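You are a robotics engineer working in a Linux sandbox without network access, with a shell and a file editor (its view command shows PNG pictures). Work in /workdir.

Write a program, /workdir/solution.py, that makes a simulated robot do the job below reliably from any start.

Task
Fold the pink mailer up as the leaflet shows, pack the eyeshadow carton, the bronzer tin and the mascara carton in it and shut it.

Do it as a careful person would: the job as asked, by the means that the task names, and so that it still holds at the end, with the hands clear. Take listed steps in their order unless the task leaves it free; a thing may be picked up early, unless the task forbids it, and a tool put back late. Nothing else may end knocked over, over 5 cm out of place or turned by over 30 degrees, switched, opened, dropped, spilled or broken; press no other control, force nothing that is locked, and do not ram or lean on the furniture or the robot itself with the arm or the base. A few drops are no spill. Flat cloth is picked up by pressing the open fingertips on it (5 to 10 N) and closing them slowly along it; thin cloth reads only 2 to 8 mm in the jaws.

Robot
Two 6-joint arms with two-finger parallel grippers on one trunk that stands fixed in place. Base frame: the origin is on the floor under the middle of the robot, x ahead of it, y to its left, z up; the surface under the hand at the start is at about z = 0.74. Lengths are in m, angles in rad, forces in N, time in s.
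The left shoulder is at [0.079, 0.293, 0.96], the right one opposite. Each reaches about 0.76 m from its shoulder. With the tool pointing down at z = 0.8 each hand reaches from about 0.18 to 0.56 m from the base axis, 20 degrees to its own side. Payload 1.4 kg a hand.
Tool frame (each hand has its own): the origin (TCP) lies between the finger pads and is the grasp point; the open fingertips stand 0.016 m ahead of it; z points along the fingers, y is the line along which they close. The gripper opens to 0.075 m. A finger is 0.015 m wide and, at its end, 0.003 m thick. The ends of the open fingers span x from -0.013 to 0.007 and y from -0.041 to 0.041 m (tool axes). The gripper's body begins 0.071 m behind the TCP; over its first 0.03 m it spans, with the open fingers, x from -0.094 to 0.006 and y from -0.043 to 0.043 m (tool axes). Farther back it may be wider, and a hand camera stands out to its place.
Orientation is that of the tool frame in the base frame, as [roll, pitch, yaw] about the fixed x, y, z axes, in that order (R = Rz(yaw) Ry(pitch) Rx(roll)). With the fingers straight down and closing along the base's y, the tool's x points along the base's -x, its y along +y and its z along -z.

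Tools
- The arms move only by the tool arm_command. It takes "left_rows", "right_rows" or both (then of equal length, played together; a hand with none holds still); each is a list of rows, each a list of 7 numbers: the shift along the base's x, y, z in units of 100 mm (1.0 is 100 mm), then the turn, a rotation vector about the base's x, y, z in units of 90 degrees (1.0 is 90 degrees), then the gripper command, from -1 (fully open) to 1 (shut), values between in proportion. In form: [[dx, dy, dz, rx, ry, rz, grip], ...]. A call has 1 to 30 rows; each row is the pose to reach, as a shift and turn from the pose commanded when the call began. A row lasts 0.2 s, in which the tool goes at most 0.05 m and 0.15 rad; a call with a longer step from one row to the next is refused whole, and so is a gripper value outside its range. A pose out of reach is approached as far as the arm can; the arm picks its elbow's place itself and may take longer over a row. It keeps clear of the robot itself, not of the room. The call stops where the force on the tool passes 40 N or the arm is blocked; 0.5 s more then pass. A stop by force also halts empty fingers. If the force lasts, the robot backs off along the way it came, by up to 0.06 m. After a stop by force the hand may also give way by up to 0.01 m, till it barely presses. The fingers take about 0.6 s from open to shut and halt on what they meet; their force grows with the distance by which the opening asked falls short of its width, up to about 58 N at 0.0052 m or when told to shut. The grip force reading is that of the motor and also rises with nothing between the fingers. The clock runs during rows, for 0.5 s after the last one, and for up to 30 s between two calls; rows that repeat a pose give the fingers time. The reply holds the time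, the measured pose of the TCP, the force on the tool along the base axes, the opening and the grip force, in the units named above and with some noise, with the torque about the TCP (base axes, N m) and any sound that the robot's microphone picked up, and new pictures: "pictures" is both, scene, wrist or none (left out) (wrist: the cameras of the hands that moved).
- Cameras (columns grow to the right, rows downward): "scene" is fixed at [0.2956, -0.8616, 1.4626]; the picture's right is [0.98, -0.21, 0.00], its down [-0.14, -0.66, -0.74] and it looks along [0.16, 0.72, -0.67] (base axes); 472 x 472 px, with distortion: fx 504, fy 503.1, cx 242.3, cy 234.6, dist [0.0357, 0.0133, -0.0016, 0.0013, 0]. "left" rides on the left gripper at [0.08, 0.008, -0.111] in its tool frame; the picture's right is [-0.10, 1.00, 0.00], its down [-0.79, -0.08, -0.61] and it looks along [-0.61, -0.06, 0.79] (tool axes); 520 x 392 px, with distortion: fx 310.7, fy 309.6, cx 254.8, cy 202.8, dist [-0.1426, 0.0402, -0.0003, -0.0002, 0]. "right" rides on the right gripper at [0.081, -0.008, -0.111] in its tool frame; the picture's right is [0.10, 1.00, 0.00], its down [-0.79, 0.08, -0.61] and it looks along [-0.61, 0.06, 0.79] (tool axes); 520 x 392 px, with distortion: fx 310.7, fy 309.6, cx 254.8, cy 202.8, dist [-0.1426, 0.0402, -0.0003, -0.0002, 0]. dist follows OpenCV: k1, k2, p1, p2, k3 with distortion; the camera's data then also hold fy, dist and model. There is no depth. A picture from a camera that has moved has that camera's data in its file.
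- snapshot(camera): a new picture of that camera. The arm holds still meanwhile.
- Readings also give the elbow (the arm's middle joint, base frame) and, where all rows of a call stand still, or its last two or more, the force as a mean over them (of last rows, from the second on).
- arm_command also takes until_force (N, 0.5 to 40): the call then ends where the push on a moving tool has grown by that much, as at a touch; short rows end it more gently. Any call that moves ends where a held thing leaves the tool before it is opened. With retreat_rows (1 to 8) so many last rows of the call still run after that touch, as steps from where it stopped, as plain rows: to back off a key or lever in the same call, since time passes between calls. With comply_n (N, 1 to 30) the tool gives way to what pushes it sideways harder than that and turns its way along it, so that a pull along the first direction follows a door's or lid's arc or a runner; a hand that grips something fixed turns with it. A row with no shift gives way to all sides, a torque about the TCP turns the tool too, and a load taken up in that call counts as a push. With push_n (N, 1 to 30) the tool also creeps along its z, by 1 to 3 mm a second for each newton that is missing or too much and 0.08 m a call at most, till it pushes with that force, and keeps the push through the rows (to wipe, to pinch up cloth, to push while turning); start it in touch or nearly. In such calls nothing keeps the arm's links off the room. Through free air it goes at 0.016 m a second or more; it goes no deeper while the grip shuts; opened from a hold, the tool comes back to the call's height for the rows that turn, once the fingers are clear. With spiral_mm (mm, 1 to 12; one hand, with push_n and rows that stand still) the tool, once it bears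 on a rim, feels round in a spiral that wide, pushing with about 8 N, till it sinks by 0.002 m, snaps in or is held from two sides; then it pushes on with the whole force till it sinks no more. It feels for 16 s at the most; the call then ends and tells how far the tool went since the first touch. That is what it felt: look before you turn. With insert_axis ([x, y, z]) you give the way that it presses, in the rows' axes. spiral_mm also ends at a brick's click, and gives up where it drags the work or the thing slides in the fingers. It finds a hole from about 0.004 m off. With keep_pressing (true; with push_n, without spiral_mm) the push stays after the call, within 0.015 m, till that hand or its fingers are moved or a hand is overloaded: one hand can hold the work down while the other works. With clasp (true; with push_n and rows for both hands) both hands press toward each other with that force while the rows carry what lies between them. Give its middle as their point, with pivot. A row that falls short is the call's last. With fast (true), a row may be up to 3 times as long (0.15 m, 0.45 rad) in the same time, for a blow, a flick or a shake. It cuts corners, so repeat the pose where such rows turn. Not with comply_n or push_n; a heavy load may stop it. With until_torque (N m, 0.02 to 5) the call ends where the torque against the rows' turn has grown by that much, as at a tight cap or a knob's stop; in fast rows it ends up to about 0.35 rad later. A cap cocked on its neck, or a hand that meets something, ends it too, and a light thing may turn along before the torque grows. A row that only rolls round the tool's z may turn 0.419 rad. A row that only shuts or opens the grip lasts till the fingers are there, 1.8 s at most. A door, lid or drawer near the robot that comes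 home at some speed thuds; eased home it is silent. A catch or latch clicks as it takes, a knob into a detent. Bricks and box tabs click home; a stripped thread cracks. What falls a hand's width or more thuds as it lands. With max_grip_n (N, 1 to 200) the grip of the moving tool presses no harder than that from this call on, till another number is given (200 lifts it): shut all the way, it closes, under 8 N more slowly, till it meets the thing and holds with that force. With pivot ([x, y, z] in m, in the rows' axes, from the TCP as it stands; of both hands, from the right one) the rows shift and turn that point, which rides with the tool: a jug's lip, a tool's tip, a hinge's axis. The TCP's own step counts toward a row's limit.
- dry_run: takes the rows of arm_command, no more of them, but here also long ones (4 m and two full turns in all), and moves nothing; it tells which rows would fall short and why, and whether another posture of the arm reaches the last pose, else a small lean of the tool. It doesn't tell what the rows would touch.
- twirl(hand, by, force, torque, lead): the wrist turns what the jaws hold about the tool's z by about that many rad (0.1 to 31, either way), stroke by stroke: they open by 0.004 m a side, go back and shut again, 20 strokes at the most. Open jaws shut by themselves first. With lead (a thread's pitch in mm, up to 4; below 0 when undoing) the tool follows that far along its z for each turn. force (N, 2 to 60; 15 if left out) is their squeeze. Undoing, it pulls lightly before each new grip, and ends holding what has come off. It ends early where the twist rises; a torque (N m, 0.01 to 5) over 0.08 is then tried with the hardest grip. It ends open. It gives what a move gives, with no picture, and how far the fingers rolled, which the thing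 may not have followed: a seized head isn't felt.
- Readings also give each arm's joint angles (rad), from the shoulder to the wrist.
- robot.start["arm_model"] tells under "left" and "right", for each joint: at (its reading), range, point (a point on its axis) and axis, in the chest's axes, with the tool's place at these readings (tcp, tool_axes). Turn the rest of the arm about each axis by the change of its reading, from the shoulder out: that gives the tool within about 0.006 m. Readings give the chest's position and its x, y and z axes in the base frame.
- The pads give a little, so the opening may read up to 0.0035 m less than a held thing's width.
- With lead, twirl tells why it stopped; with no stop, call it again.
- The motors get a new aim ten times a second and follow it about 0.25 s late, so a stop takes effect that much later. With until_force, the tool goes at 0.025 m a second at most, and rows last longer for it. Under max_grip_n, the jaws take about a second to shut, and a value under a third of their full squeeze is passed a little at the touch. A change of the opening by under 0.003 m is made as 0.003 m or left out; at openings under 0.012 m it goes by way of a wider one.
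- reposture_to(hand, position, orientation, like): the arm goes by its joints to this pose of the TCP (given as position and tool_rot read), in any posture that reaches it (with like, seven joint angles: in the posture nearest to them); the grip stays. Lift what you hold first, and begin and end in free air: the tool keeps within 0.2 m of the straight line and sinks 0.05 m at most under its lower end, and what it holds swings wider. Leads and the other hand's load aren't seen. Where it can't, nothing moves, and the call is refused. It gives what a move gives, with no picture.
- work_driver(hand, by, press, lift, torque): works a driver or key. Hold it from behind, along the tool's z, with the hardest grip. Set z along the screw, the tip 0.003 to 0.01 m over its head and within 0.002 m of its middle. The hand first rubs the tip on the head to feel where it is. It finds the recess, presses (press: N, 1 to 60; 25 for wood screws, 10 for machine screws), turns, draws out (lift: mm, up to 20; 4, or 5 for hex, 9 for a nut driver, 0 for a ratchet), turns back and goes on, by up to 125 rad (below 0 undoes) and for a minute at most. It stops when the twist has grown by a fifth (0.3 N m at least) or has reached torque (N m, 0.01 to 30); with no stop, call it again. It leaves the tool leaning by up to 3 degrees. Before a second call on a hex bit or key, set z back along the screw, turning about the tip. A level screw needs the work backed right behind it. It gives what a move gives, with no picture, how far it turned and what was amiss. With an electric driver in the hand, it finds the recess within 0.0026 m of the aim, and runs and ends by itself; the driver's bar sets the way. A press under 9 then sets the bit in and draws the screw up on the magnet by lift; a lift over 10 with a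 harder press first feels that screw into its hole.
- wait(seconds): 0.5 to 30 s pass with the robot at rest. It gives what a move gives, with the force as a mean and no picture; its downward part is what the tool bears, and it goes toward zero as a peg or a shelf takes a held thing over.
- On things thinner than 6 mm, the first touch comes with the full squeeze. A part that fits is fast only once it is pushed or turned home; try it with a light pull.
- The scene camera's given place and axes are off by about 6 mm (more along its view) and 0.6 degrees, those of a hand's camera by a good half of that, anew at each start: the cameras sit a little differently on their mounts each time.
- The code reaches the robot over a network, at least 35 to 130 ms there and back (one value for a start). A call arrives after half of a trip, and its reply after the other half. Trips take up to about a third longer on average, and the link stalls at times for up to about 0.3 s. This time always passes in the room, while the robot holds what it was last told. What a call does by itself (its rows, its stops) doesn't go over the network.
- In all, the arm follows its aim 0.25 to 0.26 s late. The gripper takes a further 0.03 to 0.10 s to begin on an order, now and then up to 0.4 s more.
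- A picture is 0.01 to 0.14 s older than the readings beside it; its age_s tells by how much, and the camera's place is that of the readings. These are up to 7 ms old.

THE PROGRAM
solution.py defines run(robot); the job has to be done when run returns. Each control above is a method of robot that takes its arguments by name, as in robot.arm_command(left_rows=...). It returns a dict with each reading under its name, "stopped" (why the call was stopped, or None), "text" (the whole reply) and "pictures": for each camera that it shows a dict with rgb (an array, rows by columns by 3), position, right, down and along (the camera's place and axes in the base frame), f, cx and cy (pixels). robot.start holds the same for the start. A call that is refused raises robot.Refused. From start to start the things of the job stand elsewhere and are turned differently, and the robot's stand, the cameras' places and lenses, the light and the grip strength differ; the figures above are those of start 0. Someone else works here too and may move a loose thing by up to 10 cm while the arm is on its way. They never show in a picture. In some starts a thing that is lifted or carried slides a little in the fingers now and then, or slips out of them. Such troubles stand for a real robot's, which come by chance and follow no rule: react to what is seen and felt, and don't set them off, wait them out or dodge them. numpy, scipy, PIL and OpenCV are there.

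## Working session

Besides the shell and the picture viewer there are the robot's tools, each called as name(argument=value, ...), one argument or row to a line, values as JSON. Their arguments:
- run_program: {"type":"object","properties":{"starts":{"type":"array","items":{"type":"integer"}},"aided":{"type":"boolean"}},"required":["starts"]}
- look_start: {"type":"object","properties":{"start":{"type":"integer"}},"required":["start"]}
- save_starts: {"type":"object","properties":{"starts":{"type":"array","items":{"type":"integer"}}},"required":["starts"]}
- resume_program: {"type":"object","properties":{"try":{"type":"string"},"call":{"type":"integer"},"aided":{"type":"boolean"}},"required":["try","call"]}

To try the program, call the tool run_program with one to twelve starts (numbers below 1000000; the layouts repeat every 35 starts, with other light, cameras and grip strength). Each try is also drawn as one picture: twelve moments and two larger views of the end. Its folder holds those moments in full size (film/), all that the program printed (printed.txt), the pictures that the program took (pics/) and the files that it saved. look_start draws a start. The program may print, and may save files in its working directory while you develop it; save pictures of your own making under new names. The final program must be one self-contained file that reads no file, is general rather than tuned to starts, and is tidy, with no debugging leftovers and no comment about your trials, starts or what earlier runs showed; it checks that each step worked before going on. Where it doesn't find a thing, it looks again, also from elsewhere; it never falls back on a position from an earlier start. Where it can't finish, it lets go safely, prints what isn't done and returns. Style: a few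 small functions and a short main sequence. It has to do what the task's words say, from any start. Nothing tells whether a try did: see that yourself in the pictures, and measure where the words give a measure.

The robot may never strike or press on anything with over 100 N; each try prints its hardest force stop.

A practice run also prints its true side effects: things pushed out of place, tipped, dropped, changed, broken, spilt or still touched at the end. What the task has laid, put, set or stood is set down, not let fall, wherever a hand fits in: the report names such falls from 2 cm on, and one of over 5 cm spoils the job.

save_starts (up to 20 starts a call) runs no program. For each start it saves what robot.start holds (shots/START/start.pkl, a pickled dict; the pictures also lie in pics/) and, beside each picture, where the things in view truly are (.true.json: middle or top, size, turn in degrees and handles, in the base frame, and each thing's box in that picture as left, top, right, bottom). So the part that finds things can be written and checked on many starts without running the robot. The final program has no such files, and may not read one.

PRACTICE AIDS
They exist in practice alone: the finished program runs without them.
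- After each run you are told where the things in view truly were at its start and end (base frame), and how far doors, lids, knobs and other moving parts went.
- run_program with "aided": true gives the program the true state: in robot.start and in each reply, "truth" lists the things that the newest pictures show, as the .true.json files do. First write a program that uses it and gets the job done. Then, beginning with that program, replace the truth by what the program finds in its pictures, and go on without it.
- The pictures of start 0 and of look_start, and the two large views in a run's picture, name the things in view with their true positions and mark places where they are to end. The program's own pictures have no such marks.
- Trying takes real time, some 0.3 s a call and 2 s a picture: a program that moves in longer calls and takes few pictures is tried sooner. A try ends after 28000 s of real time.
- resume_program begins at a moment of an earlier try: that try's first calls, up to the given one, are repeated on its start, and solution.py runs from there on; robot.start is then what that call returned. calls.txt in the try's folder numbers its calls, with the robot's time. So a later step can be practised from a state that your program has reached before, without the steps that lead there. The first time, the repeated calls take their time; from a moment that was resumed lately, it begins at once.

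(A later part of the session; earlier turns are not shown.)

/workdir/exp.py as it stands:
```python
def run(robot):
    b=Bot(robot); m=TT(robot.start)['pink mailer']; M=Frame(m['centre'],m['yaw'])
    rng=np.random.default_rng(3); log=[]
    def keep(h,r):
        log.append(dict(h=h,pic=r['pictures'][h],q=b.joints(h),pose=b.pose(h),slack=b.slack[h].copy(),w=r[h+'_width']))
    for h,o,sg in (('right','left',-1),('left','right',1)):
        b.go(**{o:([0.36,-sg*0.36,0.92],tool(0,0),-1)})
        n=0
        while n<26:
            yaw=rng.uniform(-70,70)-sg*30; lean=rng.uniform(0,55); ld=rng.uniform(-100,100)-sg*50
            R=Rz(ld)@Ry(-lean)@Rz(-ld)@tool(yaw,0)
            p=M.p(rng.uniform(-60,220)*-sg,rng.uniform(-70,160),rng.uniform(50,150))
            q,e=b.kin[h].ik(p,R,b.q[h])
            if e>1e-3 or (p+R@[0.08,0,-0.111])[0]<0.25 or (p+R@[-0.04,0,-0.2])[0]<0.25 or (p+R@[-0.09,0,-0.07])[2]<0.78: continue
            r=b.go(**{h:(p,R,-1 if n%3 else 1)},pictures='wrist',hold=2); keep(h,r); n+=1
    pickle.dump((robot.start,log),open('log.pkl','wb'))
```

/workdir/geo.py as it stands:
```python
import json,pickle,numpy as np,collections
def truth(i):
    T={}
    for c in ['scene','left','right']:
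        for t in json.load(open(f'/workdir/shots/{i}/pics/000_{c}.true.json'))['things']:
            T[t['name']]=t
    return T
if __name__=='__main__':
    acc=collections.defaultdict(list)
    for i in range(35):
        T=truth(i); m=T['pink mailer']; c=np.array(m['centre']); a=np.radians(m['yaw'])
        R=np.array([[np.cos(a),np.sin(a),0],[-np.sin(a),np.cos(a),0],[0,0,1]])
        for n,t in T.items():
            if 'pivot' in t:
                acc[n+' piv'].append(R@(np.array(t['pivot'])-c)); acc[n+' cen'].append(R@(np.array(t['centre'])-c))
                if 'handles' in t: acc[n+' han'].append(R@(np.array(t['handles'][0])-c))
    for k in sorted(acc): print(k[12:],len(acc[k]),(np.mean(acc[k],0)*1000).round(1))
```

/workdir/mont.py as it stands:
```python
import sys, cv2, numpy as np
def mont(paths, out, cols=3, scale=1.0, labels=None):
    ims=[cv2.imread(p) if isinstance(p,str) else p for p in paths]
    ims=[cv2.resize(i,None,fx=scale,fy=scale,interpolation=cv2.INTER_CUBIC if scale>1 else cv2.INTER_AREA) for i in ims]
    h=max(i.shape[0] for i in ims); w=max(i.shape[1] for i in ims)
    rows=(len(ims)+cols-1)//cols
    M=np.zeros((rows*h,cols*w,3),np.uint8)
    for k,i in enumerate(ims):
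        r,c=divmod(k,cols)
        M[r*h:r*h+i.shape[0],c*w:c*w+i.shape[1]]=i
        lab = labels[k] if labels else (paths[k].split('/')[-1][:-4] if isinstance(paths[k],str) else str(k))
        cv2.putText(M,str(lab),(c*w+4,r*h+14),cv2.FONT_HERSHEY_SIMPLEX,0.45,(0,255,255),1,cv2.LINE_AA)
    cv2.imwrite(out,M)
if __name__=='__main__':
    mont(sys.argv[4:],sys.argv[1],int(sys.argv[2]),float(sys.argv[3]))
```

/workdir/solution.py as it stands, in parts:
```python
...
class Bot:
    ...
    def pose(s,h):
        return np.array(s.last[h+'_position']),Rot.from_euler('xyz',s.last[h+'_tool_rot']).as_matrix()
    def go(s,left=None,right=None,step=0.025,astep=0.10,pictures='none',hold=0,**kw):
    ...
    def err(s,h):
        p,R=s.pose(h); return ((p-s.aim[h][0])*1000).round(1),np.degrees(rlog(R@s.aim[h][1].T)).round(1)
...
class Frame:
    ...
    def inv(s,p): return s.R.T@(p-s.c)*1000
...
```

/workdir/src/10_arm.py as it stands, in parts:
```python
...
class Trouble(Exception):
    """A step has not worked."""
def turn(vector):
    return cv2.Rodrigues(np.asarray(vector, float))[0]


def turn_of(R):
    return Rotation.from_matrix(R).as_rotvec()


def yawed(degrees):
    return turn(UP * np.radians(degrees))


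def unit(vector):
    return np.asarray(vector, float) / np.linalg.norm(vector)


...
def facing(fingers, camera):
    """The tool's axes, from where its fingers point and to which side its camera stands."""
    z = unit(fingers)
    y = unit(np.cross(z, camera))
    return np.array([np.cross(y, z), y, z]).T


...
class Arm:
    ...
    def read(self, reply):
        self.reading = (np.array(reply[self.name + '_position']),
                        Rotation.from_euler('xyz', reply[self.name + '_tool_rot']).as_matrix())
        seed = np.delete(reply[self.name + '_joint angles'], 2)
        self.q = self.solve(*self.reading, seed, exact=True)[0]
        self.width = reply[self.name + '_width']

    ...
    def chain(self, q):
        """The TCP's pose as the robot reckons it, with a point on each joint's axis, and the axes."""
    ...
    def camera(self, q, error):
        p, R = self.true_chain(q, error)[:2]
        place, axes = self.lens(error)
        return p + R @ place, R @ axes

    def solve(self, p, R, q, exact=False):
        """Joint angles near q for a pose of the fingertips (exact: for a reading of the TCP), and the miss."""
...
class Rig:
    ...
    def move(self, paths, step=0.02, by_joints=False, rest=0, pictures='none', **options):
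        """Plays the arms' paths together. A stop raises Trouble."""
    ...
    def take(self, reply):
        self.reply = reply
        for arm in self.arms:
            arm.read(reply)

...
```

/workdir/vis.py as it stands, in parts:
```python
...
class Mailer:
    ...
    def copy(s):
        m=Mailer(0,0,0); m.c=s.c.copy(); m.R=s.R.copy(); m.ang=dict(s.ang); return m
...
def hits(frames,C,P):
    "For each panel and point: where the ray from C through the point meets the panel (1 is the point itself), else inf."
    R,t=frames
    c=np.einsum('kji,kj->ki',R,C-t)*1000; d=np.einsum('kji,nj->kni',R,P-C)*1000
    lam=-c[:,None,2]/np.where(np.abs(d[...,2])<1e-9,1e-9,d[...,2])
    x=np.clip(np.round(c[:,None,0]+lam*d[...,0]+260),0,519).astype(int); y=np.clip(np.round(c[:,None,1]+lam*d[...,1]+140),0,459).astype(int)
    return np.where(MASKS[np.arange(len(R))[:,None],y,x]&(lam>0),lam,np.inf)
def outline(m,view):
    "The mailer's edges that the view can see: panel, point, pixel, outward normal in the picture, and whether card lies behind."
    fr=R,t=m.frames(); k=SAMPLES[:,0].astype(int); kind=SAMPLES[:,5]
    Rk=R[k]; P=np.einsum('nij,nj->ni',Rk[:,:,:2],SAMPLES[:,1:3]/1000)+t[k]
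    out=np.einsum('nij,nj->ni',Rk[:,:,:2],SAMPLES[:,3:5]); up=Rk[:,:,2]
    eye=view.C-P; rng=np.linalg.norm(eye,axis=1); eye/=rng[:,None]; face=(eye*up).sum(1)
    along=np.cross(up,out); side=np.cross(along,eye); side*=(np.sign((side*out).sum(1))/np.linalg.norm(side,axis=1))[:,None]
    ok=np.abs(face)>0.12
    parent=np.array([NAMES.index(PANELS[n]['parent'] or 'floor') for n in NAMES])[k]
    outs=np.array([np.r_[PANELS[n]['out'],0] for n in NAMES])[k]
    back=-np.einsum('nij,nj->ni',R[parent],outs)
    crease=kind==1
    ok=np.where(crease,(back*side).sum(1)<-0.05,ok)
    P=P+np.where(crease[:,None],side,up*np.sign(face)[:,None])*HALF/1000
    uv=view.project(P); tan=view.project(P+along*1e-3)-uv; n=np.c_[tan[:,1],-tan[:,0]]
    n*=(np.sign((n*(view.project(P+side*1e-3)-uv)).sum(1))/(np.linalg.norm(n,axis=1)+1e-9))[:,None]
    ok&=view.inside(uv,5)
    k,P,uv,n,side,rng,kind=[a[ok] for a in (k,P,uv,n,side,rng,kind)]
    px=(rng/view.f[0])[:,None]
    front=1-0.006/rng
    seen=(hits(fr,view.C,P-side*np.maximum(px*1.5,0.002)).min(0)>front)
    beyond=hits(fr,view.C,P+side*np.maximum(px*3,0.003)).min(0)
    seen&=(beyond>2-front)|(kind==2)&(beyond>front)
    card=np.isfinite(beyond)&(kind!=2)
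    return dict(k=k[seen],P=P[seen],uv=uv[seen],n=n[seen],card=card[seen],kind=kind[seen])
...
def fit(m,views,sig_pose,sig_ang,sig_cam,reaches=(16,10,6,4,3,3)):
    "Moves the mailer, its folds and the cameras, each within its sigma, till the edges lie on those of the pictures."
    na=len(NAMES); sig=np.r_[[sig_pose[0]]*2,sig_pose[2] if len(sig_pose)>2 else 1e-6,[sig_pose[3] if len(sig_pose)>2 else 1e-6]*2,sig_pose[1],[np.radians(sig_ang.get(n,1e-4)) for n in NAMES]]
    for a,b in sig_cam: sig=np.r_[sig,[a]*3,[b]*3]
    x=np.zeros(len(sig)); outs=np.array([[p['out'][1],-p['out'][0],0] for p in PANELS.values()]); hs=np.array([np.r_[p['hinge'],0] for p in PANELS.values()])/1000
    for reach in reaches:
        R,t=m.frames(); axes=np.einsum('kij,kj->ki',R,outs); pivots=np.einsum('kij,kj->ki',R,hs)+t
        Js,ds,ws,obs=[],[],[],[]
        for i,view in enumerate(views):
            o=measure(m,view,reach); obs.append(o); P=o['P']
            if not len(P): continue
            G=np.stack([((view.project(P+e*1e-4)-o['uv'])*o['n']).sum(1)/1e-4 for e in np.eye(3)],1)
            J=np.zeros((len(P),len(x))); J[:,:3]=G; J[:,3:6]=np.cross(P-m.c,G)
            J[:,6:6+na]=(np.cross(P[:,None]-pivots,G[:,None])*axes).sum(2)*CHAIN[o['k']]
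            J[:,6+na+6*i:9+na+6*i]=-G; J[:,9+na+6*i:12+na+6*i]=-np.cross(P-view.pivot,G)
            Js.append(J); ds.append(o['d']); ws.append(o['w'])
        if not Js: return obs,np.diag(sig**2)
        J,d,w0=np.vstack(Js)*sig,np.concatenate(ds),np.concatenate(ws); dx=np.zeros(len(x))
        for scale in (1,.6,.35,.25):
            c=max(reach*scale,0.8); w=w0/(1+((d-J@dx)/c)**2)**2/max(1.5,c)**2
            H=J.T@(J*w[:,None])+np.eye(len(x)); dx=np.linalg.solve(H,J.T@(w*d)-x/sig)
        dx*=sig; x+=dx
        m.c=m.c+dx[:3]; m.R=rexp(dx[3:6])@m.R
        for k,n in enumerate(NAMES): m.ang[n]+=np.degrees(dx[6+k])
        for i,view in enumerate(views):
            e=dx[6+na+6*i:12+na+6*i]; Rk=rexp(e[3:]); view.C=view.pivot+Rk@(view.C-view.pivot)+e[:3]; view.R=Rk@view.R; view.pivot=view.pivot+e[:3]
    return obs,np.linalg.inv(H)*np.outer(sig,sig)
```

```bash
cd /workdir && cat > src/20_model.py <<'EOF'


# ------------------------------------------------------------------------------ the mailer's shape

CARD = 3.0  # The mailer's own measures are in mm: u to its right, v toward its lid, z up from the table.


class Panel:
    """A flat piece of the blank: its outline, which sides of that are cut edges, and its crease."""

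    def __init__(self, parent, hinge, out, outline, cuts):
        self.parent, self.cuts = parent, cuts
        self.hinge, self.out = np.r_[hinge, 0.0], np.r_[out, 0.0]
        self.axis = np.cross(self.out, UP)
        self.outline = np.array(outline, float)
        self.mask = np.zeros((460, 520), np.uint8)
        cv2.fillPoly(self.mask, [np.round((self.outline + (260, 140)) * 16).astype(np.int32)], 1, shift=4)


def die_cut():
    def both(half):
        return half + [(-u, v) for u, v in half[::-1] if u]

    notch = [(11, -127.2), (9.5, -121.7), (5.5, -117.7), (0, -116.2)]
    tuck = [(82.7, 237), (82.7, 282), (79.3, 292), (72, 299.6), (63, 302.3)]
    ear = [(95, 59), (142, 59), (146.2, 63), (146.2, 108.2), (123, 123), (95, 125.5)]
    wing = [(86.8, 129.3), (100, 131.2), (115, 138.8), (130, 152), (141.3, 165.8), (148.3, 177.5), (148.3, 209.5), (86.8, 231)]
    inner = [(176.1, -53), (244, -50.5), (244, -39), (244, -19), (244, 19), (244, 39), (244, 50.5), (176.1, 53)]
    panels = {
        'floor': Panel(None, (0, 0), (0, 0), both([(98.3, -56.5), (98.3, 56.5)]), []),
        'front': Panel('floor', (0, -56.5), (0, -1), both([(95, -56.5), (95, -127.2)] + notch), range(1, 9)),
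        'back': Panel('floor', (0, 56.5), (0, 1), both([(95, 56.5), (95, 127.4)]), []),
        'lid': Panel('back', (0, 127.4), (0, 1), both([(86.8, 127.4), (86.8, 237)]), []),
        'flap': Panel('lid', (0, 237), (0, 1), both(tuck), range(9))}
    for side, s in (('right', 1), ('left', -1)):
        for name, parent, outline, cuts in (
                ('outer wall', 'floor', [(98.3, -57.6), (169.4, -57.6), (169.4, 57.6), (98.3, 57.6)], [0, 2]),
                ('wall top', side + ' outer wall', [(169.4, -53), (176.1, -53), (176.1, 53), (169.4, 53)], [0, 2]),
                ('inner wall', side + ' wall top', inner, [0, 1, 3, 5, 6]),
                ('front ear', 'front', [(u, -v) for u, v in ear], [0, 2, 3, 4]),
                ('back ear', 'back', ear, [0, 2, 3, 4]),
                ('wing', 'lid', wing, range(7))):
            panels[side + ' ' + name] = Panel(parent, (s * outline[0][0], 0), (s, 0), np.multiply(outline, (s, 1)), cuts)
    return panels


PANELS = die_cut()
NAMES = list(PANELS)


def carriers(name):
    """The creases that move this panel."""
    return [] if name == 'floor' else [name] + carriers(PANELS[name].parent)


CUT, CREASE, SLOT = range(3)


def edge_points():
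    """Points along all edges: panel, u, v, the way out of the card (two numbers) and the kind of edge."""
    points = []

    def line(k, a, b, out, kind):
        n = max(1, round(np.linalg.norm(b - a) / 4))
        points.extend([k, *(a + (i + 0.5) / n * (b - a)), *out, kind] for i in range(n))

    for k, panel in enumerate(PANELS.values()):
        outline = panel.outline
        sense = np.sign(cv2.contourArea(outline.astype(np.float32), True))
        for i in panel.cuts:
            a, b = outline[i], outline[(i + 1) % len(outline)]
            line(k, a, b, sense * unit([b[1] - a[1], a[0] - b[0]]), CUT)
        if panel.parent:
            line(k, *outline[np.abs((outline - panel.hinge[:2]) @ panel.out[:2]) < 0.1], -panel.out[:2], CREASE)
    for s, t in ((1, 1), (1, -1), (-1, 1), (-1, -1)):
        slot = np.array([(89.3, 18.3), (92.7, 18.3), (92.7, 39.7), (89.3, 39.7)]) * (s, t)
        for a, b, out in ((0, 3, (s, 0)), (1, 2, (-s, 0)), (0, 1, (0, t)), (3, 2, (0, -t))):
            line(0, slot[a], slot[b], out, SLOT)
    return np.array(points)


EDGES = edge_points()
MOVED_BY = np.array([[crease in carriers(name) for crease in NAMES] for name in NAMES])
MASKS = np.array([panel.mask for panel in PANELS.values()], bool)


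class Mailer:
    """Where the mailer lies, and how far each of its creases is folded (degrees)."""

    def __init__(self, x, y, yaw):
        self.centre, self.R = np.array([x, y, TABLE]), yawed(yaw)
        self.fold = dict.fromkeys(NAMES, 0.0)

    @property
    def yaw(self):
        return np.degrees(np.arctan2(self.R[1, 0], self.R[0, 0]))

    def folded(self, angles):
        other = copy.deepcopy(self)
        other.fold.update(angles)
        return other

    def world(self, uvz):
        return self.centre + np.asarray(uvz) @ self.R.T / 1000

    def local(self, point):
        return (point - self.centre) @ self.R * 1000

    def frames(self):
        """Each panel's turn and shift: from a point of the flat blank's middle plane (m) to the room."""
        frames = {'floor': (self.R, self.world([0, 0, CARD / 2]))}
        for name, panel in list(PANELS.items())[1:]:
            R, t = frames[panel.parent]
            bend, hinge = turn(panel.axis * np.radians(self.fold[name])), panel.hinge / 1000
            frames[name] = (R @ bend, t + R @ (hinge - bend @ hinge))
        return tuple(np.array(each) for each in zip(*frames.values()))

    def on(self, name, uvz):
        """Where a point of the flat blank has got to with its panel."""
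        R, t = (each[NAMES.index(name)] for each in self.frames())
        return t + np.asarray(uvz) @ R.T / 1000
EOF
cat > src/30_vision.py <<'EOF'


# ------------------------------------------------------------------------------ seeing

class View:
    """A picture with its camera's place C and axes R."""

    def __init__(self, picture):
        self.rgb, self.C = picture['rgb'], np.array(picture['position'], float)
        self.R = turn(turn_of(np.array([picture['right'], picture['down'], picture['along']]).T))
        self.pivot = self.C
        self.f = np.array([picture['f'], picture.get('fy', picture['f'])])
        self.middle = np.array([picture['cx'], picture['cy']], float)
        self.dist = np.array(picture.get('dist', np.zeros(5)), float)
        image = cv2.GaussianBlur(self.rgb.astype(np.float32), (0, 0), 0.7) + 4
        self.light = image.mean(2)
        self.pink = np.log(image) @ np.float32([0.45, -1, 0.55])
        self.dark = 62

    def project(self, points):
        X = (np.atleast_2d(points) - self.C) @ self.R
        xy = X[:, :2] / np.maximum(X[:, 2:], 1e-3)
        x, y = xy.T
        r2 = np.minimum(x * x + y * y, 1.8)
        k1, k2, p1, p2, k3 = self.dist
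        bent = xy * (1 + k1 * r2 + k2 * r2 ** 2 + k3 * r2 ** 3)[:, None]
        bent += np.c_[2 * p1 * x * y + p2 * (r2 + 2 * x * x), p1 * (r2 + 2 * y * y) + 2 * p2 * x * y]
        return np.where(((r2 == 1.8) | (X[:, 2] < 0.02))[:, None], -1e4, bent * self.f + self.middle)

    def on_plane(self, pixels, z):
        K = np.array([[self.f[0], 0, self.middle[0]], [0, self.f[1], self.middle[1]], [0, 0, 1]])
        xy = cv2.undistortPointsIter(np.asarray(pixels, float).reshape(-1, 1, 2), K, self.dist, None, None, (3, 30, 1e-9))[:, 0]
        rays = np.c_[xy, np.ones(len(xy))] @ self.R.T
        return self.C + rays * (z - self.C[2]) / rays[:, 2:]

    def shows(self, pixels, margin=2):
        return ((pixels > margin) & (pixels < np.array(self.light.shape[::-1]) - 1 - margin)).all(-1)


def sample(image, pixels):
    x, y = np.moveaxis(pixels.astype(np.float32), -1, 0)
    return cv2.remap(image, x, y, cv2.INTER_LINEAR, borderMode=cv2.BORDER_REPLICATE)


def first_card(frames, eye, points):
    """How far along the ray from the eye through each point (which is at 1) the first card lies."""
    R, t = frames
    start = np.einsum('kji,kj->ki', R, eye - t)[:, None] * 1000
    way = np.einsum('kji,nj->kni', R, points - eye) * 1000
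    far = -start[..., 2] / np.where(np.abs(way[..., 2]) < 1e-9, 1e-9, way[..., 2])
    u, v = np.moveaxis(np.clip(np.round(start[..., :2] + far[..., None] * way[..., :2] + (260, 140)), 0, (519, 459)).astype(int), -1, 0)
    return np.where(MASKS[np.arange(len(R))[:, None], v, u] & (far > 0), far, np.inf).min(0)


def edges_in(view, mailer):
    """The mailer's edges that the view should show: panel, point, pixel, way outward, kind, and if card lies behind."""
    frames = R, t = mailer.frames()
    panel, kind = EDGES[:, 0].astype(int), EDGES[:, 5]
    point = np.einsum('nij,nj->ni', R[panel, :, :2], EDGES[:, 1:3] / 1000) + t[panel]
    out, normal = np.einsum('nij,nj->ni', R[panel, :, :2], EDGES[:, 3:5]), R[panel, :, 2]
    distance = np.linalg.norm(view.C - point, axis=1)[:, None]
    eye, along = (view.C - point) / distance, np.cross(normal, out)
    aside = np.cross(along, eye)
    aside *= (np.sign((aside * out).sum(1)) / np.linalg.norm(aside, axis=1))[:, None]
    into_parent = np.array([-R[NAMES.index(p.parent or 'floor')] @ p.out for p in PANELS.values()])[panel]
    face = (eye * normal).sum(1)
    seen = np.where(kind == CREASE, (into_parent * aside).sum(1) < -0.05, np.abs(face) > 0.12)
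    point = point + np.where((kind == CREASE)[:, None], aside, normal * np.sign(face)[:, None]) * CARD / 2000
    pixel = view.project(point)
    outward = (view.project(point + along * 1e-3) - pixel)[:, ::-1] * (1, -1)
    sense = np.sign((outward * (view.project(point + aside * 1e-3) - pixel)).sum(1))
    outward *= (sense / (np.linalg.norm(outward, axis=1) + 1e-9))[:, None]
    gap, near = np.maximum(1.5 * distance / view.f[0], 0.0018), 0.006 / distance[:, 0]
    inside, beyond = first_card(frames, view.C, point - aside * gap), first_card(frames, view.C, point + 2 * aside * gap)
    seen &= view.shows(pixel, 5) & (inside > 1 - near) & (beyond > np.where(kind == SLOT, 1 - near, 1 + near))
    edges = dict(panel=panel, point=point, pixel=pixel, outward=outward, kind=kind, card=np.isfinite(beyond) & (kind != SLOT))
    return {key: value[seen] for key, value in edges.items()}


def match_edges(view, mailer, reach):
    """Adds to each edge point how many pixels farther out the picture has it, and how surely."""
    edges = edges_in(view, mailer)
    if not len(edges['panel']):
        return dict(edges, offset=np.zeros(0), weight=np.zeros(0))
    steps = np.arange(-reach - 4, reach + 4.01, 0.5)
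    pixels = edges['pixel'][:, None] + steps[:, None] * edges['outward'][:, None]
    pink, light = sample(view.pink, pixels), sample(view.light, pixels)
    strength = np.maximum(pink[:, 6:-10] - pink[:, 10:-6], 0) / 0.12
    shading = np.abs(np.log(light[:, 6:-10] / light[:, 10:-6])) / 0.25
    strength = np.maximum(strength, shading * edges['card'][:, None])
    hand = (light[:, 16:] < view.dark) & (edges['kind'] != SLOT)[:, None]
    strength *= (pink[:, 4:-12] > 0.1) & (pink[:, 4:-12] < 0.5) & ~hand & view.shows(pixels[:, 8:-8])
    steps, i = steps[8:-8], np.arange(len(strength))
    best = np.clip((np.minimum(strength, 2) * (1 - 0.4 * np.abs(steps) / reach)).argmax(1), 1, len(steps) - 2)
    for _ in range(3):
        best = np.clip(best + np.sign(strength[i, best + 1] - strength[i, best - 1]).astype(int)
                       * (np.maximum(strength[i, best + 1], strength[i, best - 1]) > strength[i, best]), 1, len(steps) - 2)
    a, b, c = strength[i, best - 1], strength[i, best], strength[i, best + 1]
    offset = steps[best] + 0.5 * np.clip(0.5 * (a - c) / np.minimum(a - 2 * b + c, -1e-6), -1, 1)
    return dict(edges, offset=offset, weight=np.clip((b - 0.3) / 0.4, 0, 1) * (a > 0) * (c > 0))


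def edge_slopes(view, mailer, edges):
    """How the edge points move outward in the picture with the mailer's pose and folds, and with the camera's pose."""
    point, (R, t) = edges['point'], mailer.frames()
    grad = np.stack([((view.project(point + e * 1e-4) - edges['pixel']) * edges['outward']).sum(1) / 1e-4 for e in np.eye(3)], 1)
    axes = np.einsum('kij,kj->ki', R, [p.axis for p in PANELS.values()])
    hinges = np.einsum('kij,kj->ki', R, [p.hinge / 1000 for p in PANELS.values()]) + t
    folds = (np.cross(point[:, None] - hinges, grad[:, None]) * axes).sum(2) * MOVED_BY[edges['panel']]
    return np.c_[grad, np.cross(point - mailer.centre, grad), folds], -np.c_[grad, np.cross(point - view.pivot, grad)]


def fit(mailer, views, slide=(1e-6, 1e-6), folds=None, camera=(0.001, 0.004), reaches=(16, 10, 6, 4, 3, 3)):
    """Moves the mailer, its folds and the cameras, each about as far as given, till the edges lie on the pictures'.

    Returns the matched edges and the covariance of what was moved."""
    n = 6 + len(NAMES)
    size = np.r_[slide[0], slide[0], 1e-6, 1e-6, 1e-6, slide[1], [np.radians((folds or {}).get(name, 1e-4)) for name in NAMES],
                 np.tile(np.repeat(camera, 3), len(views))]
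    gone = np.zeros(len(size))
    for reach in reaches:
        matches, blocks = [match_edges(view, mailer, reach) for view in views], []
        for i, (view, edges) in enumerate(zip(views, matches)):
            blocks.append(np.zeros((len(edges['panel']), len(size))))
            blocks[i][:, :n], blocks[i][:, n + 6 * i:n + 6 * i + 6] = edge_slopes(view, mailer, edges)
        J = np.vstack(blocks) * size
        offset, weight = (np.concatenate([edges[key] for edges in matches]) for key in ('offset', 'weight'))
        step = np.zeros(len(size))
        for share in (1, 0.6, 0.35, 0.25):
            width = max(reach * share, 0.8)
            w = weight / (1 + ((offset - J @ step) / width) ** 2) ** 2 / max(1.5, width) ** 2
            H = J.T @ (J * w[:, None]) + np.eye(len(size))
            step = np.linalg.solve(H, J.T @ (w * offset) - gone)
        gone += step
        step *= size
        mailer.centre, mailer.R = mailer.centre + step[:3], turn(step[3:6]) @ mailer.R
        for name, change in zip(NAMES, np.degrees(step[6:n])):
            mailer.fold[name] += change
        for view, change in zip(views, step[n:].reshape(-1, 6)):
            spin = turn(change[3:])
            view.C, view.R = view.pivot + spin @ (view.C - view.pivot) + change[:3], spin @ view.R
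            view.pivot = view.pivot + change[:3]
    return matches, np.linalg.inv(H) * np.outer(size, size)


def agreeing(edges):
    return (edges['weight'] > 0.3) & (np.abs(edges['offset']) < 1.5)


def from_above(view, image, z=TABLE):
    """The image laid on a level plane, on the grid of GRID; zero where the view doesn't reach."""
    pixels = view.project(np.c_[GRID.reshape(-1, 2), np.full(GRID.size // 2, z)]).reshape(GRID.shape)
    return sample(image.astype(np.float32), pixels) * view.shows(pixels)


CELL = 0.004
GRID = np.stack(np.meshgrid(np.arange(-0.1, 0.95, CELL), np.arange(-0.7, 0.7, CELL)), -1)


def find_blank(views):
    """The flat blank's pose, to a centimetre or two, or None."""
    pink = sum(from_above(view, (view.pink > 0.12) & (view.pink < 0.45) & (view.light > view.dark)) for view in views)
    half, best = 85, (0, None)
    for yaw in range(-180, 180, 3):
        shape = np.zeros((2 * half + 1, 2 * half + 1), np.float32)
        for panel in PANELS.values():
            cv2.fillPoly(shape, [np.round(panel.outline @ yawed(yaw)[:2, :2].T / 1000 / CELL + half).astype(np.int32)], 1)
        score = cv2.matchTemplate(pink, shape, cv2.TM_CCORR) / shape.sum()
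        row, column = np.unravel_index(score.argmax(), score.shape)
        if score.max() > best[0]:
            best = (score.max(), Mailer(*GRID[row + half, column + half], yaw))
    return best[1] if best[0] > 0.4 else None


def find_fingertip(view, guess):
    """The pixel of an open finger's end, which stands dark against what lies behind it, or None."""
    x0, y0 = int(guess[0]) - 30, int(guess[1]) - 30
    window = view.light[y0:y0 + 60, x0:x0 + 60]
    low, high = np.percentile(window, [4, 60])
    count, labels, stats, _ = cv2.connectedComponentsWithStats((window < (low + high) / 2).astype(np.uint8))
    if count < 2 or high < 1.6 * low:
        return None
    finger = 1 + stats[1:, 4].argmax()
    top = stats[finger, 1]
    if not 4 <= top <= 50:
        return None
    left = max(int(np.mean(np.nonzero(labels[top] == finger))) - 10, 0)
    end = window[top - 3:top + 8, left:left + 21]
    behind = np.median(end[:2])
    cover = np.clip((behind - end) / max(behind - np.percentile(end, 5), 1), 0, 1)
    cover[cover < 0.15] = 0
    width, rows = cover.sum(1), np.arange(len(end))
    y = np.interp(3, np.maximum.accumulate(width), rows)
    x = np.interp(y + 1, rows, cover @ np.arange(end.shape[1]) / np.maximum(width, 1e-6))
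    return np.array([x0 + left + x, y0 + top - 3 + y])
EOF
cat > src/40_calib.py <<'EOF'


# ------------------------------------------------------------------------------ learning the arms' errors

FINGER_ENDS = np.array([[0.006, -0.04, 0.016], [0.006, 0.04, 0.016]]) - TIP
# for the right arm: the fingertips' place, where the fingers point and where the camera stands
SURVEY = [((0.38, -0.10, 0.96), (0, 0, -1), (-1, -0.4, 0)), ((0.40, -0.12, 0.90), (0, 0.1, -1), (-0.3, -1, 0)),
          ((0.40, -0.14, 0.85), (0, 0.8, -1), (0, -1, 0)), ((0.36, -0.16, 0.84), (0.2, 1, -0.8), (-1, 0, 0)),
          ((0.36, 0.00, 0.87), (0, 0, -1), (-1, 0.7, 0)), ((0.44, 0.02, 0.85), (0.5, 0.2, -1), (-1, 0, 0)),
          ((0.48, -0.06, 0.87), (0.1, 0.3, -1), (0.5, -1, 0)), ((0.34, -0.06, 0.86), (0, 0.4, -1), (0.3, -1, 0)),
          ((0.46, -0.08, 0.84), (0.4, 0.9, -0.8), (0.3, -0.5, -1)), ((0.32, -0.18, 0.87), (0, 0, -1), (-0.8, -1, 0))]


def mirrored(arm, place, fingers, camera):
    """A pose that is written for the right arm, in the base frame, for this arm."""
    flip = np.array([1, arm.side, 1])
    return flip * place, facing(flip * fingers, flip * camera)


def park(rig, *arms):
    rig.move({arm: [(*mirrored(arm, (0.34, -0.30, 0.95), (0, 0, -1), (-1, -0.5, 0)), OPEN)] for arm in arms}, by_joints=True)


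def fingertip_pixels(arm, view, error):
    lens = copy.copy(view)
    lens.C, lens.R = arm.lens(error)
    return lens.project(FINGER_ENDS)


def sighting(arm, view, mailer):
    """The camera's pose as the flat blank shows it, or None where the blank's outline isn't found."""
    (edges,), spread = fit(mailer, [view], camera=(0.015, 0.06), reaches=(40, 30, 20, 12, 8, 5, 3, 3, 3))
    if agreeing(edges).sum() < max(50, 0.45 * len(edges['panel'])):
        return None
    spread = spread[-6:, -6:] + np.diag(np.repeat([0.0005, 0.002], 3) ** 2)
    tips = [find_fingertip(view, guess) for guess in fingertip_pixels(arm, view, arm.error)]
    return dict(arm=arm, view=view, place=mailer.local(view.pivot), axes=mailer.R.T @ view.R,
                weight=np.linalg.cholesky(np.linalg.inv(spread)).T, tips=tips)


def learn_errors(rig, mailer, sightings):
    """Finds the arms' errors and the blank's pose that best explain the sightings. Returns each one's misfit."""
    def unpack(x):
        return Mailer(x[0], x[1], np.degrees(x[2])), dict(zip(rig.arms, x[3:].reshape(2, -1)))

    def misfits(x):
        blank, errors = unpack(x)
        for s in sightings:
            C, R = s['arm'].camera(s['view'].joints, errors[s['arm']])
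            yield s['weight'] @ np.r_[blank.world(s['place']) - (C - 0.08 * R[:, 2]), turn_of(blank.R @ s['axes'] @ R.T)]

    def residuals(x):
        errors = unpack(x)[1]
        fingers = [(fingertip_pixels(arm, view, errors[arm])[k] - pixel) / 0.5 for arm, view, k, pixel in tips]
        return np.concatenate([*misfits(x), *fingers, *(error / Arm.ERROR_SIZE for error in errors.values())])

    tips = []
    for arm in rig.arms:
        for k in range(2):
            seen = [s for s in sightings if s['arm'] is arm and s['tips'][k] is not None]
            if seen:
                tips.append((arm, seen[0]['view'], k, np.median([s['tips'][k] for s in seen], 0)))
    x = np.r_[mailer.centre[:2], np.radians(mailer.yaw), rig.left.error, rig.right.error]
    x = least_squares(residuals, x, loss='soft_l1', f_scale=2, x_scale=0.01, ftol=1e-4, max_nfev=30).x
    blank, errors = unpack(x)
    mailer.centre, mailer.R = blank.centre, blank.R
    rig.left.error, rig.right.error = errors.values()
    return np.array([np.linalg.norm(m) for m in misfits(x)])


def calibrate(rig):
    """Finds the blank, and learns from views of it how each arm's readings err."""
    views = [View(picture) for picture in rig.reply['pictures'].values()]
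    park(rig, *rig.arms)
    mailer = find_blank(views + 2 * [View(rig.robot.snapshot(camera='scene')['pictures']['scene'])])
    if mailer is None:
        raise Trouble('the flat mailer is not in sight')
    sightings = []
    for arm in rig.arms:
        for k, pose in enumerate(SURVEY):
            rig.move({arm: [(*mirrored(arm, *map(np.array, pose)), OPEN)]}, by_joints=True, rest=1, pictures='wrist')
            found = sighting(arm, rig.view(arm), mailer)
            sightings += [found] if found else []
            if found and k < 4:
                learn_errors(rig, mailer, sightings)
        park(rig, arm)
    misfit = learn_errors(rig, mailer, sightings)
    rig.sightings = sightings
    print('misfit', len(misfit), misfit.round(1))
    return mailer
EOF
cat > dev.py <<'EOF'


# ---- development harness (not part of the final program)
import pickle, os, time
np.set_printoptions(suppress=True, linewidth=200)
class Counter:
    def __init__(s, robot, n=0):
        s.r, s.n, s.start, s.Refused, s.truth = robot, n, robot.start, robot.Refused, {}
        s.note(robot.start)
    def note(s, r):
        for t in (r.get('truth') or []) if isinstance(r, dict) else []:
            s.truth[t['name'].replace('pink mailer ', '')] = dict(t, n=s.n)
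    def __getattr__(s, name):
        f = getattr(s.r, name)
        def call(**kw):
            s.n += 1
            r = f(**kw); s.note(r)
            return r
        return call
def pack_state(o):
    if isinstance(o, Arm): return ('Arm', o.name)
    return o
def save(rig, mailer, tag, **extra):
    state = dict(n=rig.robot.n, arms={a.name: dict(vars(a)) for a in rig.arms}, mailer=dict(vars(mailer)), extra=extra, truth=rig.robot.truth, reply=rig.reply)
    pickle.dump(state, open(f'{tag}.ckpt', 'wb')); print(f'[ckpt {tag} call {rig.robot.n} t={rig.reply["time"]:.0f}]')
def restore(state, robot=None):
    rig = Rig.__new__(Rig); rig.robot = robot
    for n in ('left', 'right'):
        a = Arm.__new__(Arm); vars(a).update(state['arms'][n]); setattr(rig, n, a)
    rig.arms = (rig.left, rig.right); rig.reply = state['reply']
    m = Mailer(0, 0, 0); vars(m).update(state['mailer'])
    return rig, m
def load(robot, path):
    state = pickle.load(open('/workdir/runs/' + path + '.ckpt', 'rb'))
    c = Counter(robot, state['n']); c.truth = {**state['truth'], **c.truth}
    rig, m = restore(state, c); rig.extra = state['extra']
    d = np.abs(np.array(robot.start['right_position']) - state['reply']['right_position']).max() if 'right_position' in robot.start else -1
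    if d > 5e-4 or d < 0: print('RESUME MISMATCH', d)
    return rig, m
def short(n): return ''.join(w[0].upper() for w in n.split()) if ' ' in n else n
def tr(rig, tag=''):
    T = rig.robot.truth; m = T.get('pink mailer')
    s = f"{m['centre'][0]:.3f},{m['centre'][1]:.3f},{m['centre'][2]:.3f} y{m['yaw']:.1f} t{m['tilt']:.0f}" if m else ''
    print(tag, s, ' '.join(f"{short(n)}={t['now']:.0f}" + ('' if t['n'] == rig.robot.n else '?') for n, t in sorted(T.items()) if 'now' in t and abs(t['now']) > 0.6))
def where(arm, m):
    p, a = m.local(arm.pose()[0]), m.local(arm.pose(arm.aim)[0])
    return f"{arm.name[0]}{p.round(0)} e{(p - a).round(0)}"
LOG = []
def logview(rig, m, view, tag=''):
    LOG.append(dict(tag=tag, view={k: v for k, v in vars(view).items() if k not in ('light', 'pink')}, mailer=copy.deepcopy(vars(m)), truth=copy.deepcopy(rig.robot.truth), n=rig.robot.n,
                    arms={a.name: (*a.pose(), a.width) for a in rig.arms}))
    pickle.dump(LOG[-1], open(f'view{len(LOG):03d}.pkl', 'wb'))
EOF
cat > mk.sh <<'EOF'
#!/bin/bash
# builds an experiment: sources + harness + exp.py
cd /workdir; cat src/[1-8]*.py dev.py ${1:-exp.py} > solution.py; python3 -c "import solution"
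EOF
chmod +x mk.sh
cat > off.py <<'EOF'
import glob
for _f in sorted(glob.glob('/workdir/src/[1-8]*.py'))+['/workdir/dev.py']: exec(compile(open(_f).read(),_f,'exec'))
from mont import mont
from geo import truth
def start(i): return pickle.load(open(f'/workdir/shots/{i}/start.pkl','rb'))
def draw(m,view,sc=2,reach=3):
    im=cv2.resize(view.rgb[...,::-1].copy(),None,fx=sc,fy=sc,interpolation=cv2.INTER_CUBIC); o=match_edges(view,m,reach)
    for uv,g,c in zip(o['pixel'],agreeing(o),o['card']):
        cv2.circle(im,tuple(np.round(((uv+.5)*sc-.5)*16).astype(int)),int(8*sc),((0,255,0) if not c else (255,255,0)) if g else (0,0,255),-1,cv2.LINE_AA,4)
    return im
def loadview(path):
    e=pickle.load(open(path,'rb')); d=e['view']
    v=View(dict(rgb=d['rgb'],position=d['C'],right=d['R'][:,0],down=d['R'][:,1],along=d['R'][:,2],f=d['f'][0],fy=d['f'][1],cx=d['middle'][0],cy=d['middle'][1],dist=d['dist']))
    for k in ('pivot','joints'):
        if k in d: setattr(v,k,d[k])
    m=Mailer(0,0,0); vars(m).update(e['mailer']); return v,m,e
EOF
cat > tmp/t.py <<'EOF'
exec(open('/workdir/off.py').read())
t0=time.time()
for i in range(35):
    S=start(i); m=find_blank([View(p) for p in S['pictures'].values()]); T=truth(i)['pink mailer']
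    print(i,((m.centre[:2]-T['centre'][:2])*1000).round(),round(m.yaw-T['yaw']),end=' | ')
print(time.time()-t0)
S=start(0); a=Arm('right',S); q=a.q
for pose in SURVEY:
    p,R=mirrored(a,*map(np.array,pose)); q,e=a.solve(p,R,q); print(q.round(2),round(e,4),(p+R@a.lens(a.error)[0]).round(2))
EOF
python3 tmp/t.py
```

```text
0 [-6.  5.] 1 | 1 [-3.  0.] 2 | 2 [0. 5.] -1 | 3 [-1. -1.] 3 | 4 [19. -4.] -3 | 5 [2. 2.] -1 | 6 [20.  4.] -1 | 7 [ 6. 27.] -2 | 8 [-2. 11.] -3 | 9 [-4. 16.] -7 | 10 [-3.  2.] -1 | 11 [ 3. -6.] -1 | 12 [-5.  2.] 1 | 13 [5. 8.] -1 | 14 [ 14. -14.] -1 | 15 [-13.   6.] -2 | 16 [ 7. -8.] -1 | 17 [ 8. -1.] 1 | 18 [-5.  3.] -1 | 19 [ 5. 11.] 0 | 20 [-6.  4.] -2 | 21 [-9. -1.] -2 | 22 [-4.  7.] 2 | 23 [ 9. 24.] 1 | 24 [  8. -11.] 1 | 25 [-2. -5.] -1 | 26 [20. 10.] -1 | 27 [ 9. 13.] -3 | 28 [-16.  -3.] -1 | 29 [-10.   4.] 0 | 30 [  3. -15.] 1 | 31 [  2. -10.] -2 | 32 [6. 7.] 0 | 33 [  1. -17.] 0 | 34 [ 4. -2.] 0 | 18.035524606704712
[0.54 0.59 1.06 1.48 1.57 0.16] 0.0 [ 0.31 -0.14  1.09]
[ 0.52  0.51  1.41  1.16  1.48 -0.76] 0.0 [ 0.38 -0.21  1.02]
[ 0.23  0.35  1.93  0.67  0.91 -1.28] 0.0 [ 0.41 -0.28  0.9 ]
[-0.02  0.37  2.21  0.32  0.68  0.16] 0.0 [ 0.26 -0.25  0.9 ]
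[0.69 0.66 1.29 1.17 1.57 1.3 ] 0.0 [0.29 0.04 1.  ]
[0.7  0.59 1.54 0.51 1.72 0.71] 0.0 [ 0.31 -0.    0.92]
[ 0.53  0.63  1.35  0.9   1.37 -1.51] 0.0 [ 0.52 -0.16  0.98]
[ 0.66  0.26  1.94  0.68  1.27 -1.18] 0.0 [ 0.37 -0.18  0.95]
[ 0.34  0.37  2.14 -0.1   0.97 -1.04] 0.0 [ 0.44 -0.23  0.86]
[ 0.49  0.25  1.91  0.97  1.57 -0.41] 0.0 [ 0.27 -0.25  1.  ]
```

```bash
cd /workdir && cat > exp.py <<'EOF'
def run(robot):
    rig = Rig(Counter(robot))
    t0=time.process_time()
    m = calibrate(rig)
    print('cpu',time.process_time()-t0, m.centre, m.yaw); tr(rig)
    for a in rig.arms:
        e=a.error; print(a.name, np.degrees(e[:6]).round(2),(e[6:9]*1000).round(1),np.degrees(e[9:12]).round(2),(e[12:15]*1000).round(1),np.degrees(e[15:]).round(2), where(a,m))
    for s in rig.sightings: logview(rig,m,s['view'],s['arm'].name)
    save(rig, m, 'cal')
EOF
./mk.sh
```

```text
(no output)
```

run_program(
  starts=[19],
  aided=true,
)

```text
start 19: the program ran to its end; ended at 98 s after 26 calls; force stops 0; side effects: none; picture: runs/011_start19/film.png
truly, at the start (base frame, m): pink mailer middle [0.379, -0.035, 0.741], turned -87.0 degrees; eyeshadow carton middle [0.289, 0.272, 0.748], turned 73.0 degrees; pink mailer inside top [0.383, -0.035, 0.743], turned -87.0 degrees; bronzer tin middle [0.4, 0.297, 0.748], turned -75.0 degrees; mascara carton middle [0.331, -0.357, 0.749], turned -54.0 degrees; pink mailer right front ear middle [0.295, -0.16, 0.741], turned to -0.0 degrees (shut 90.0, open 0.0); pink mailer left front ear middle [0.283, 0.08, 0.741], turned to -0.0 degrees (shut 90.0, open 0.0); pink mailer left wall top middle [0.37, 0.137, 0.741], turned to 0.0 degrees (shut 90.0, open 0.0); pink mailer left outer wall middle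 [0.372, 0.099, 0.741], turned to -0.0 degrees (shut 90.0, open 0.0); pink mailer left inner wall middle [0.368, 0.176, 0.741], turned to 0.0 degrees (shut 90.0, open 0.0); pink mailer right outer wall middle [0.386, -0.169, 0.741], turned to -0.0 degrees (shut 90.0, open 0.0); pink mailer front wall middle [0.288, -0.04, 0.741], turned to 0.0 degrees (shut 90.0, open 0.0); pink mailer right wall top middle [0.388, -0.208, 0.741], turned to 0.0 degrees (shut 90.0, open 0.0); pink mailer right inner wall middle [0.39, -0.246, 0.741], turned to 0.0 degrees (shut 90.0, open 0.0); pink mailer left back ear middle [0.464, 0.089, 0.741], turned to 0.0 degrees (shut 90.0, open 0.0); pink mailer right back ear middle [0.476, -0.15, 0.741], turned to 0.0 degrees (shut 90.0, open 0.0)
truly, at the end (base frame, m): pink mailer middle [0.379, -0.035, 0.741], turned -87.0 degrees; eyeshadow carton middle [0.289, 0.272, 0.748], turned 73.0 degrees; pink mailer inside top [0.383, -0.035, 0.743], turned -87.0 degrees; bronzer tin middle [0.4, 0.297, 0.748], turned -75.0 degrees; mascara carton middle [0.331, -0.357, 0.749], turned -54.0 degrees; pink mailer right inner wall middle [0.39, -0.246, 0.741], turned to 0.0 degrees (shut 90.0, open 0.0); pink mailer right wall top middle [0.388, -0.208, 0.741], turned to 0.0 degrees (shut 90.0, open 0.0); pink mailer left inner wall middle [0.368, 0.176, 0.741], turned to 0.0 degrees (shut 90.0, open 0.0); pink mailer right outer wall middle [0.386, -0.169, 0.741], turned to -0.0 degrees (shut 90.0, open 0.0); pink mailer right front ear middle [0.295, -0.16, 0.741], turned to -0.0 degrees (shut 90.0, open 0.0); pink mailer left wall top middle [0.37, 0.137, 0.741], turned to 0.0 degrees (shut 90.0, open 0.0); pink mailer right back ear middle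 [0.476, -0.15, 0.741], turned to 0.0 degrees (shut 90.0, open 0.0); pink mailer left outer wall middle [0.372, 0.099, 0.741], turned to -0.0 degrees (shut 90.0, open 0.0); pink mailer left front ear middle [0.283, 0.08, 0.741], turned to -0.0 degrees (shut 90.0, open 0.0); pink mailer left back ear middle [0.464, 0.089, 0.741], turned to 0.0 degrees (shut 90.0, open 0.0); red t-shirt middle [0.553, 0.514, 0.784], its own corners (two of the hem, then the upper outer ends) [[0.56, 0.42, 0.743], [0.534, 0.524, 0.742], [0.681, 0.433, 0.752], [0.493, 0.445, 0.741]], the middle of its top edge [0.584, 0.624, 0.745], 12% lying open
truly, parts that move: pink mailer right front ear turns from 90 (shut) to 0 (open) degrees: -0 at the start, -0 to -0 on the way, -0 at the end; pink mailer left front ear turns from 90 (shut) to 0 (open) degrees: -0 at the start, -0 to -0 on the way, -0 at the end; pink mailer left wall top turns from 90 (shut) to 0 (open) degrees: 0 at the start, 0 to 0 on the way, 0 at the end; pink mailer left outer wall turns from 90 (shut) to 0 (open) degrees: -0 at the start, -0 to -0 on the way, -0 at the end; pink mailer left inner wall turns from 90 (shut) to 0 (open) degrees: 0 at the start, 0 to 0 on the way, 0 at the end; pink mailer right outer wall turns from 90 (shut) to 0 (open) degrees: -0 at the start, -0 to -0 on the way, -0 at the end; pink mailer front wall turns from 90 (shut) to 0 (open) degrees: 0 at the start, 0 to 0 on the way, 0 at the end; pink mailer right wall top turns from 90 (shut) to 0 (open) degrees: 0 at the start, 0 to 0 on the way, 0 at the end
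misfit 19 [1.  1.3 1.8 1.5 3.4 1.3 2.4 1.7 1.8 2.1 1.8 1.2 1.8 3.8 2.7 1.7 1.6 2.  2.7]
cpu 8.416150684 [ 0.36654817 -0.03548997  0.74      ] -87.10448948054035
 0.379,-0.035,0.741 y-87.0 t0 
left [ 0.05  0.23 -0.51  2.8  -0.78 -3.9 ] [-0.6 -2.2 -5.2] [ 0.33 -1.23 -0.02] [-2.7  4.5 -1.8] [-0.4   0.05 -0.11] l[-333.  -10.  213.] e[-1.  1.  2.]
right [-0.08 -0.24  0.29  2.48 -0.44 -0.82] [ 0.6  2.2 -4.5] [-0.38 -1.06 -0.03] [-4.9 -1.8  9.7] [-0.08 -0.24 -0.4 ] r[262. -41. 211.] e[-1. -0.  0.]
[ckpt cal call 26 t=98]
```

```bash
cd /workdir && cat > exp.py <<'EOF'
def run(robot):
    rig, m = load(robot, '011_start19/cal')
    L, Rr = rig.arms; data=[]
    def note(a):
        qc=a.solve(*a.commanded,a.q,exact=True)[0]
        data.append((a.name,qc,a.q,a.chain(a.q),rig.reply[a.name+'_force'],rig.reply[a.name+'_wrist_torque']))
    a=L; R=m.R@facing((0,0,-1),(-1,-0.3,0))
    rig.move({a:[(m.world([-30,0,40]),R,SHUT)]},by_joints=True,rest=2); note(a)
    for z in (8,4,2,0,-4,-10,-20,-30,-40):
        rig.move({a:[(m.world([-30,0,z]),R,SHUT)]},step=.005,rest=3); note(a); print(z,where(a,m),rig.reply['left_force'])
    tr(rig)
    for d in ((10,0),(0,10),(-10,0),(0,-10),(0,0)):
        rig.move({a:[(m.world([-30+d[0],d[1],-40]),R,SHUT)]},step=.005,rest=3); note(a); print(d,where(a,m),rig.reply['left_force'])
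    tr(rig)
    rig.move({a:[(m.world([-30,0,60]),R,SHUT)]},rest=2); print(where(a,m))
    p,Rt=a.chain(a.aim)[:2]
    r=rig.robot.reposture_to(hand='left',position=(p+[0,0,.02]).tolist(),orientation=Rotation.from_matrix(Rt).as_euler('xyz').tolist()); rig.take(r)
    print('repost',((a.reading[0]-p)*1000).round(1), r['text'][:200])
    a.commanded=(p+[0,0,.02],Rt); a.aim=a.solve(*a.commanded,a.q,exact=True)[0]
    for k in range(3):
        rig.move({a:[(m.world([-30+20*k,20*(k%2),50+10*k]),R,SHUT)]},rest=2); note(a); print(where(a,m))
    pickle.dump(data,open('d.pkl','wb'))
EOF
./mk.sh
```

```text
(no output)
```

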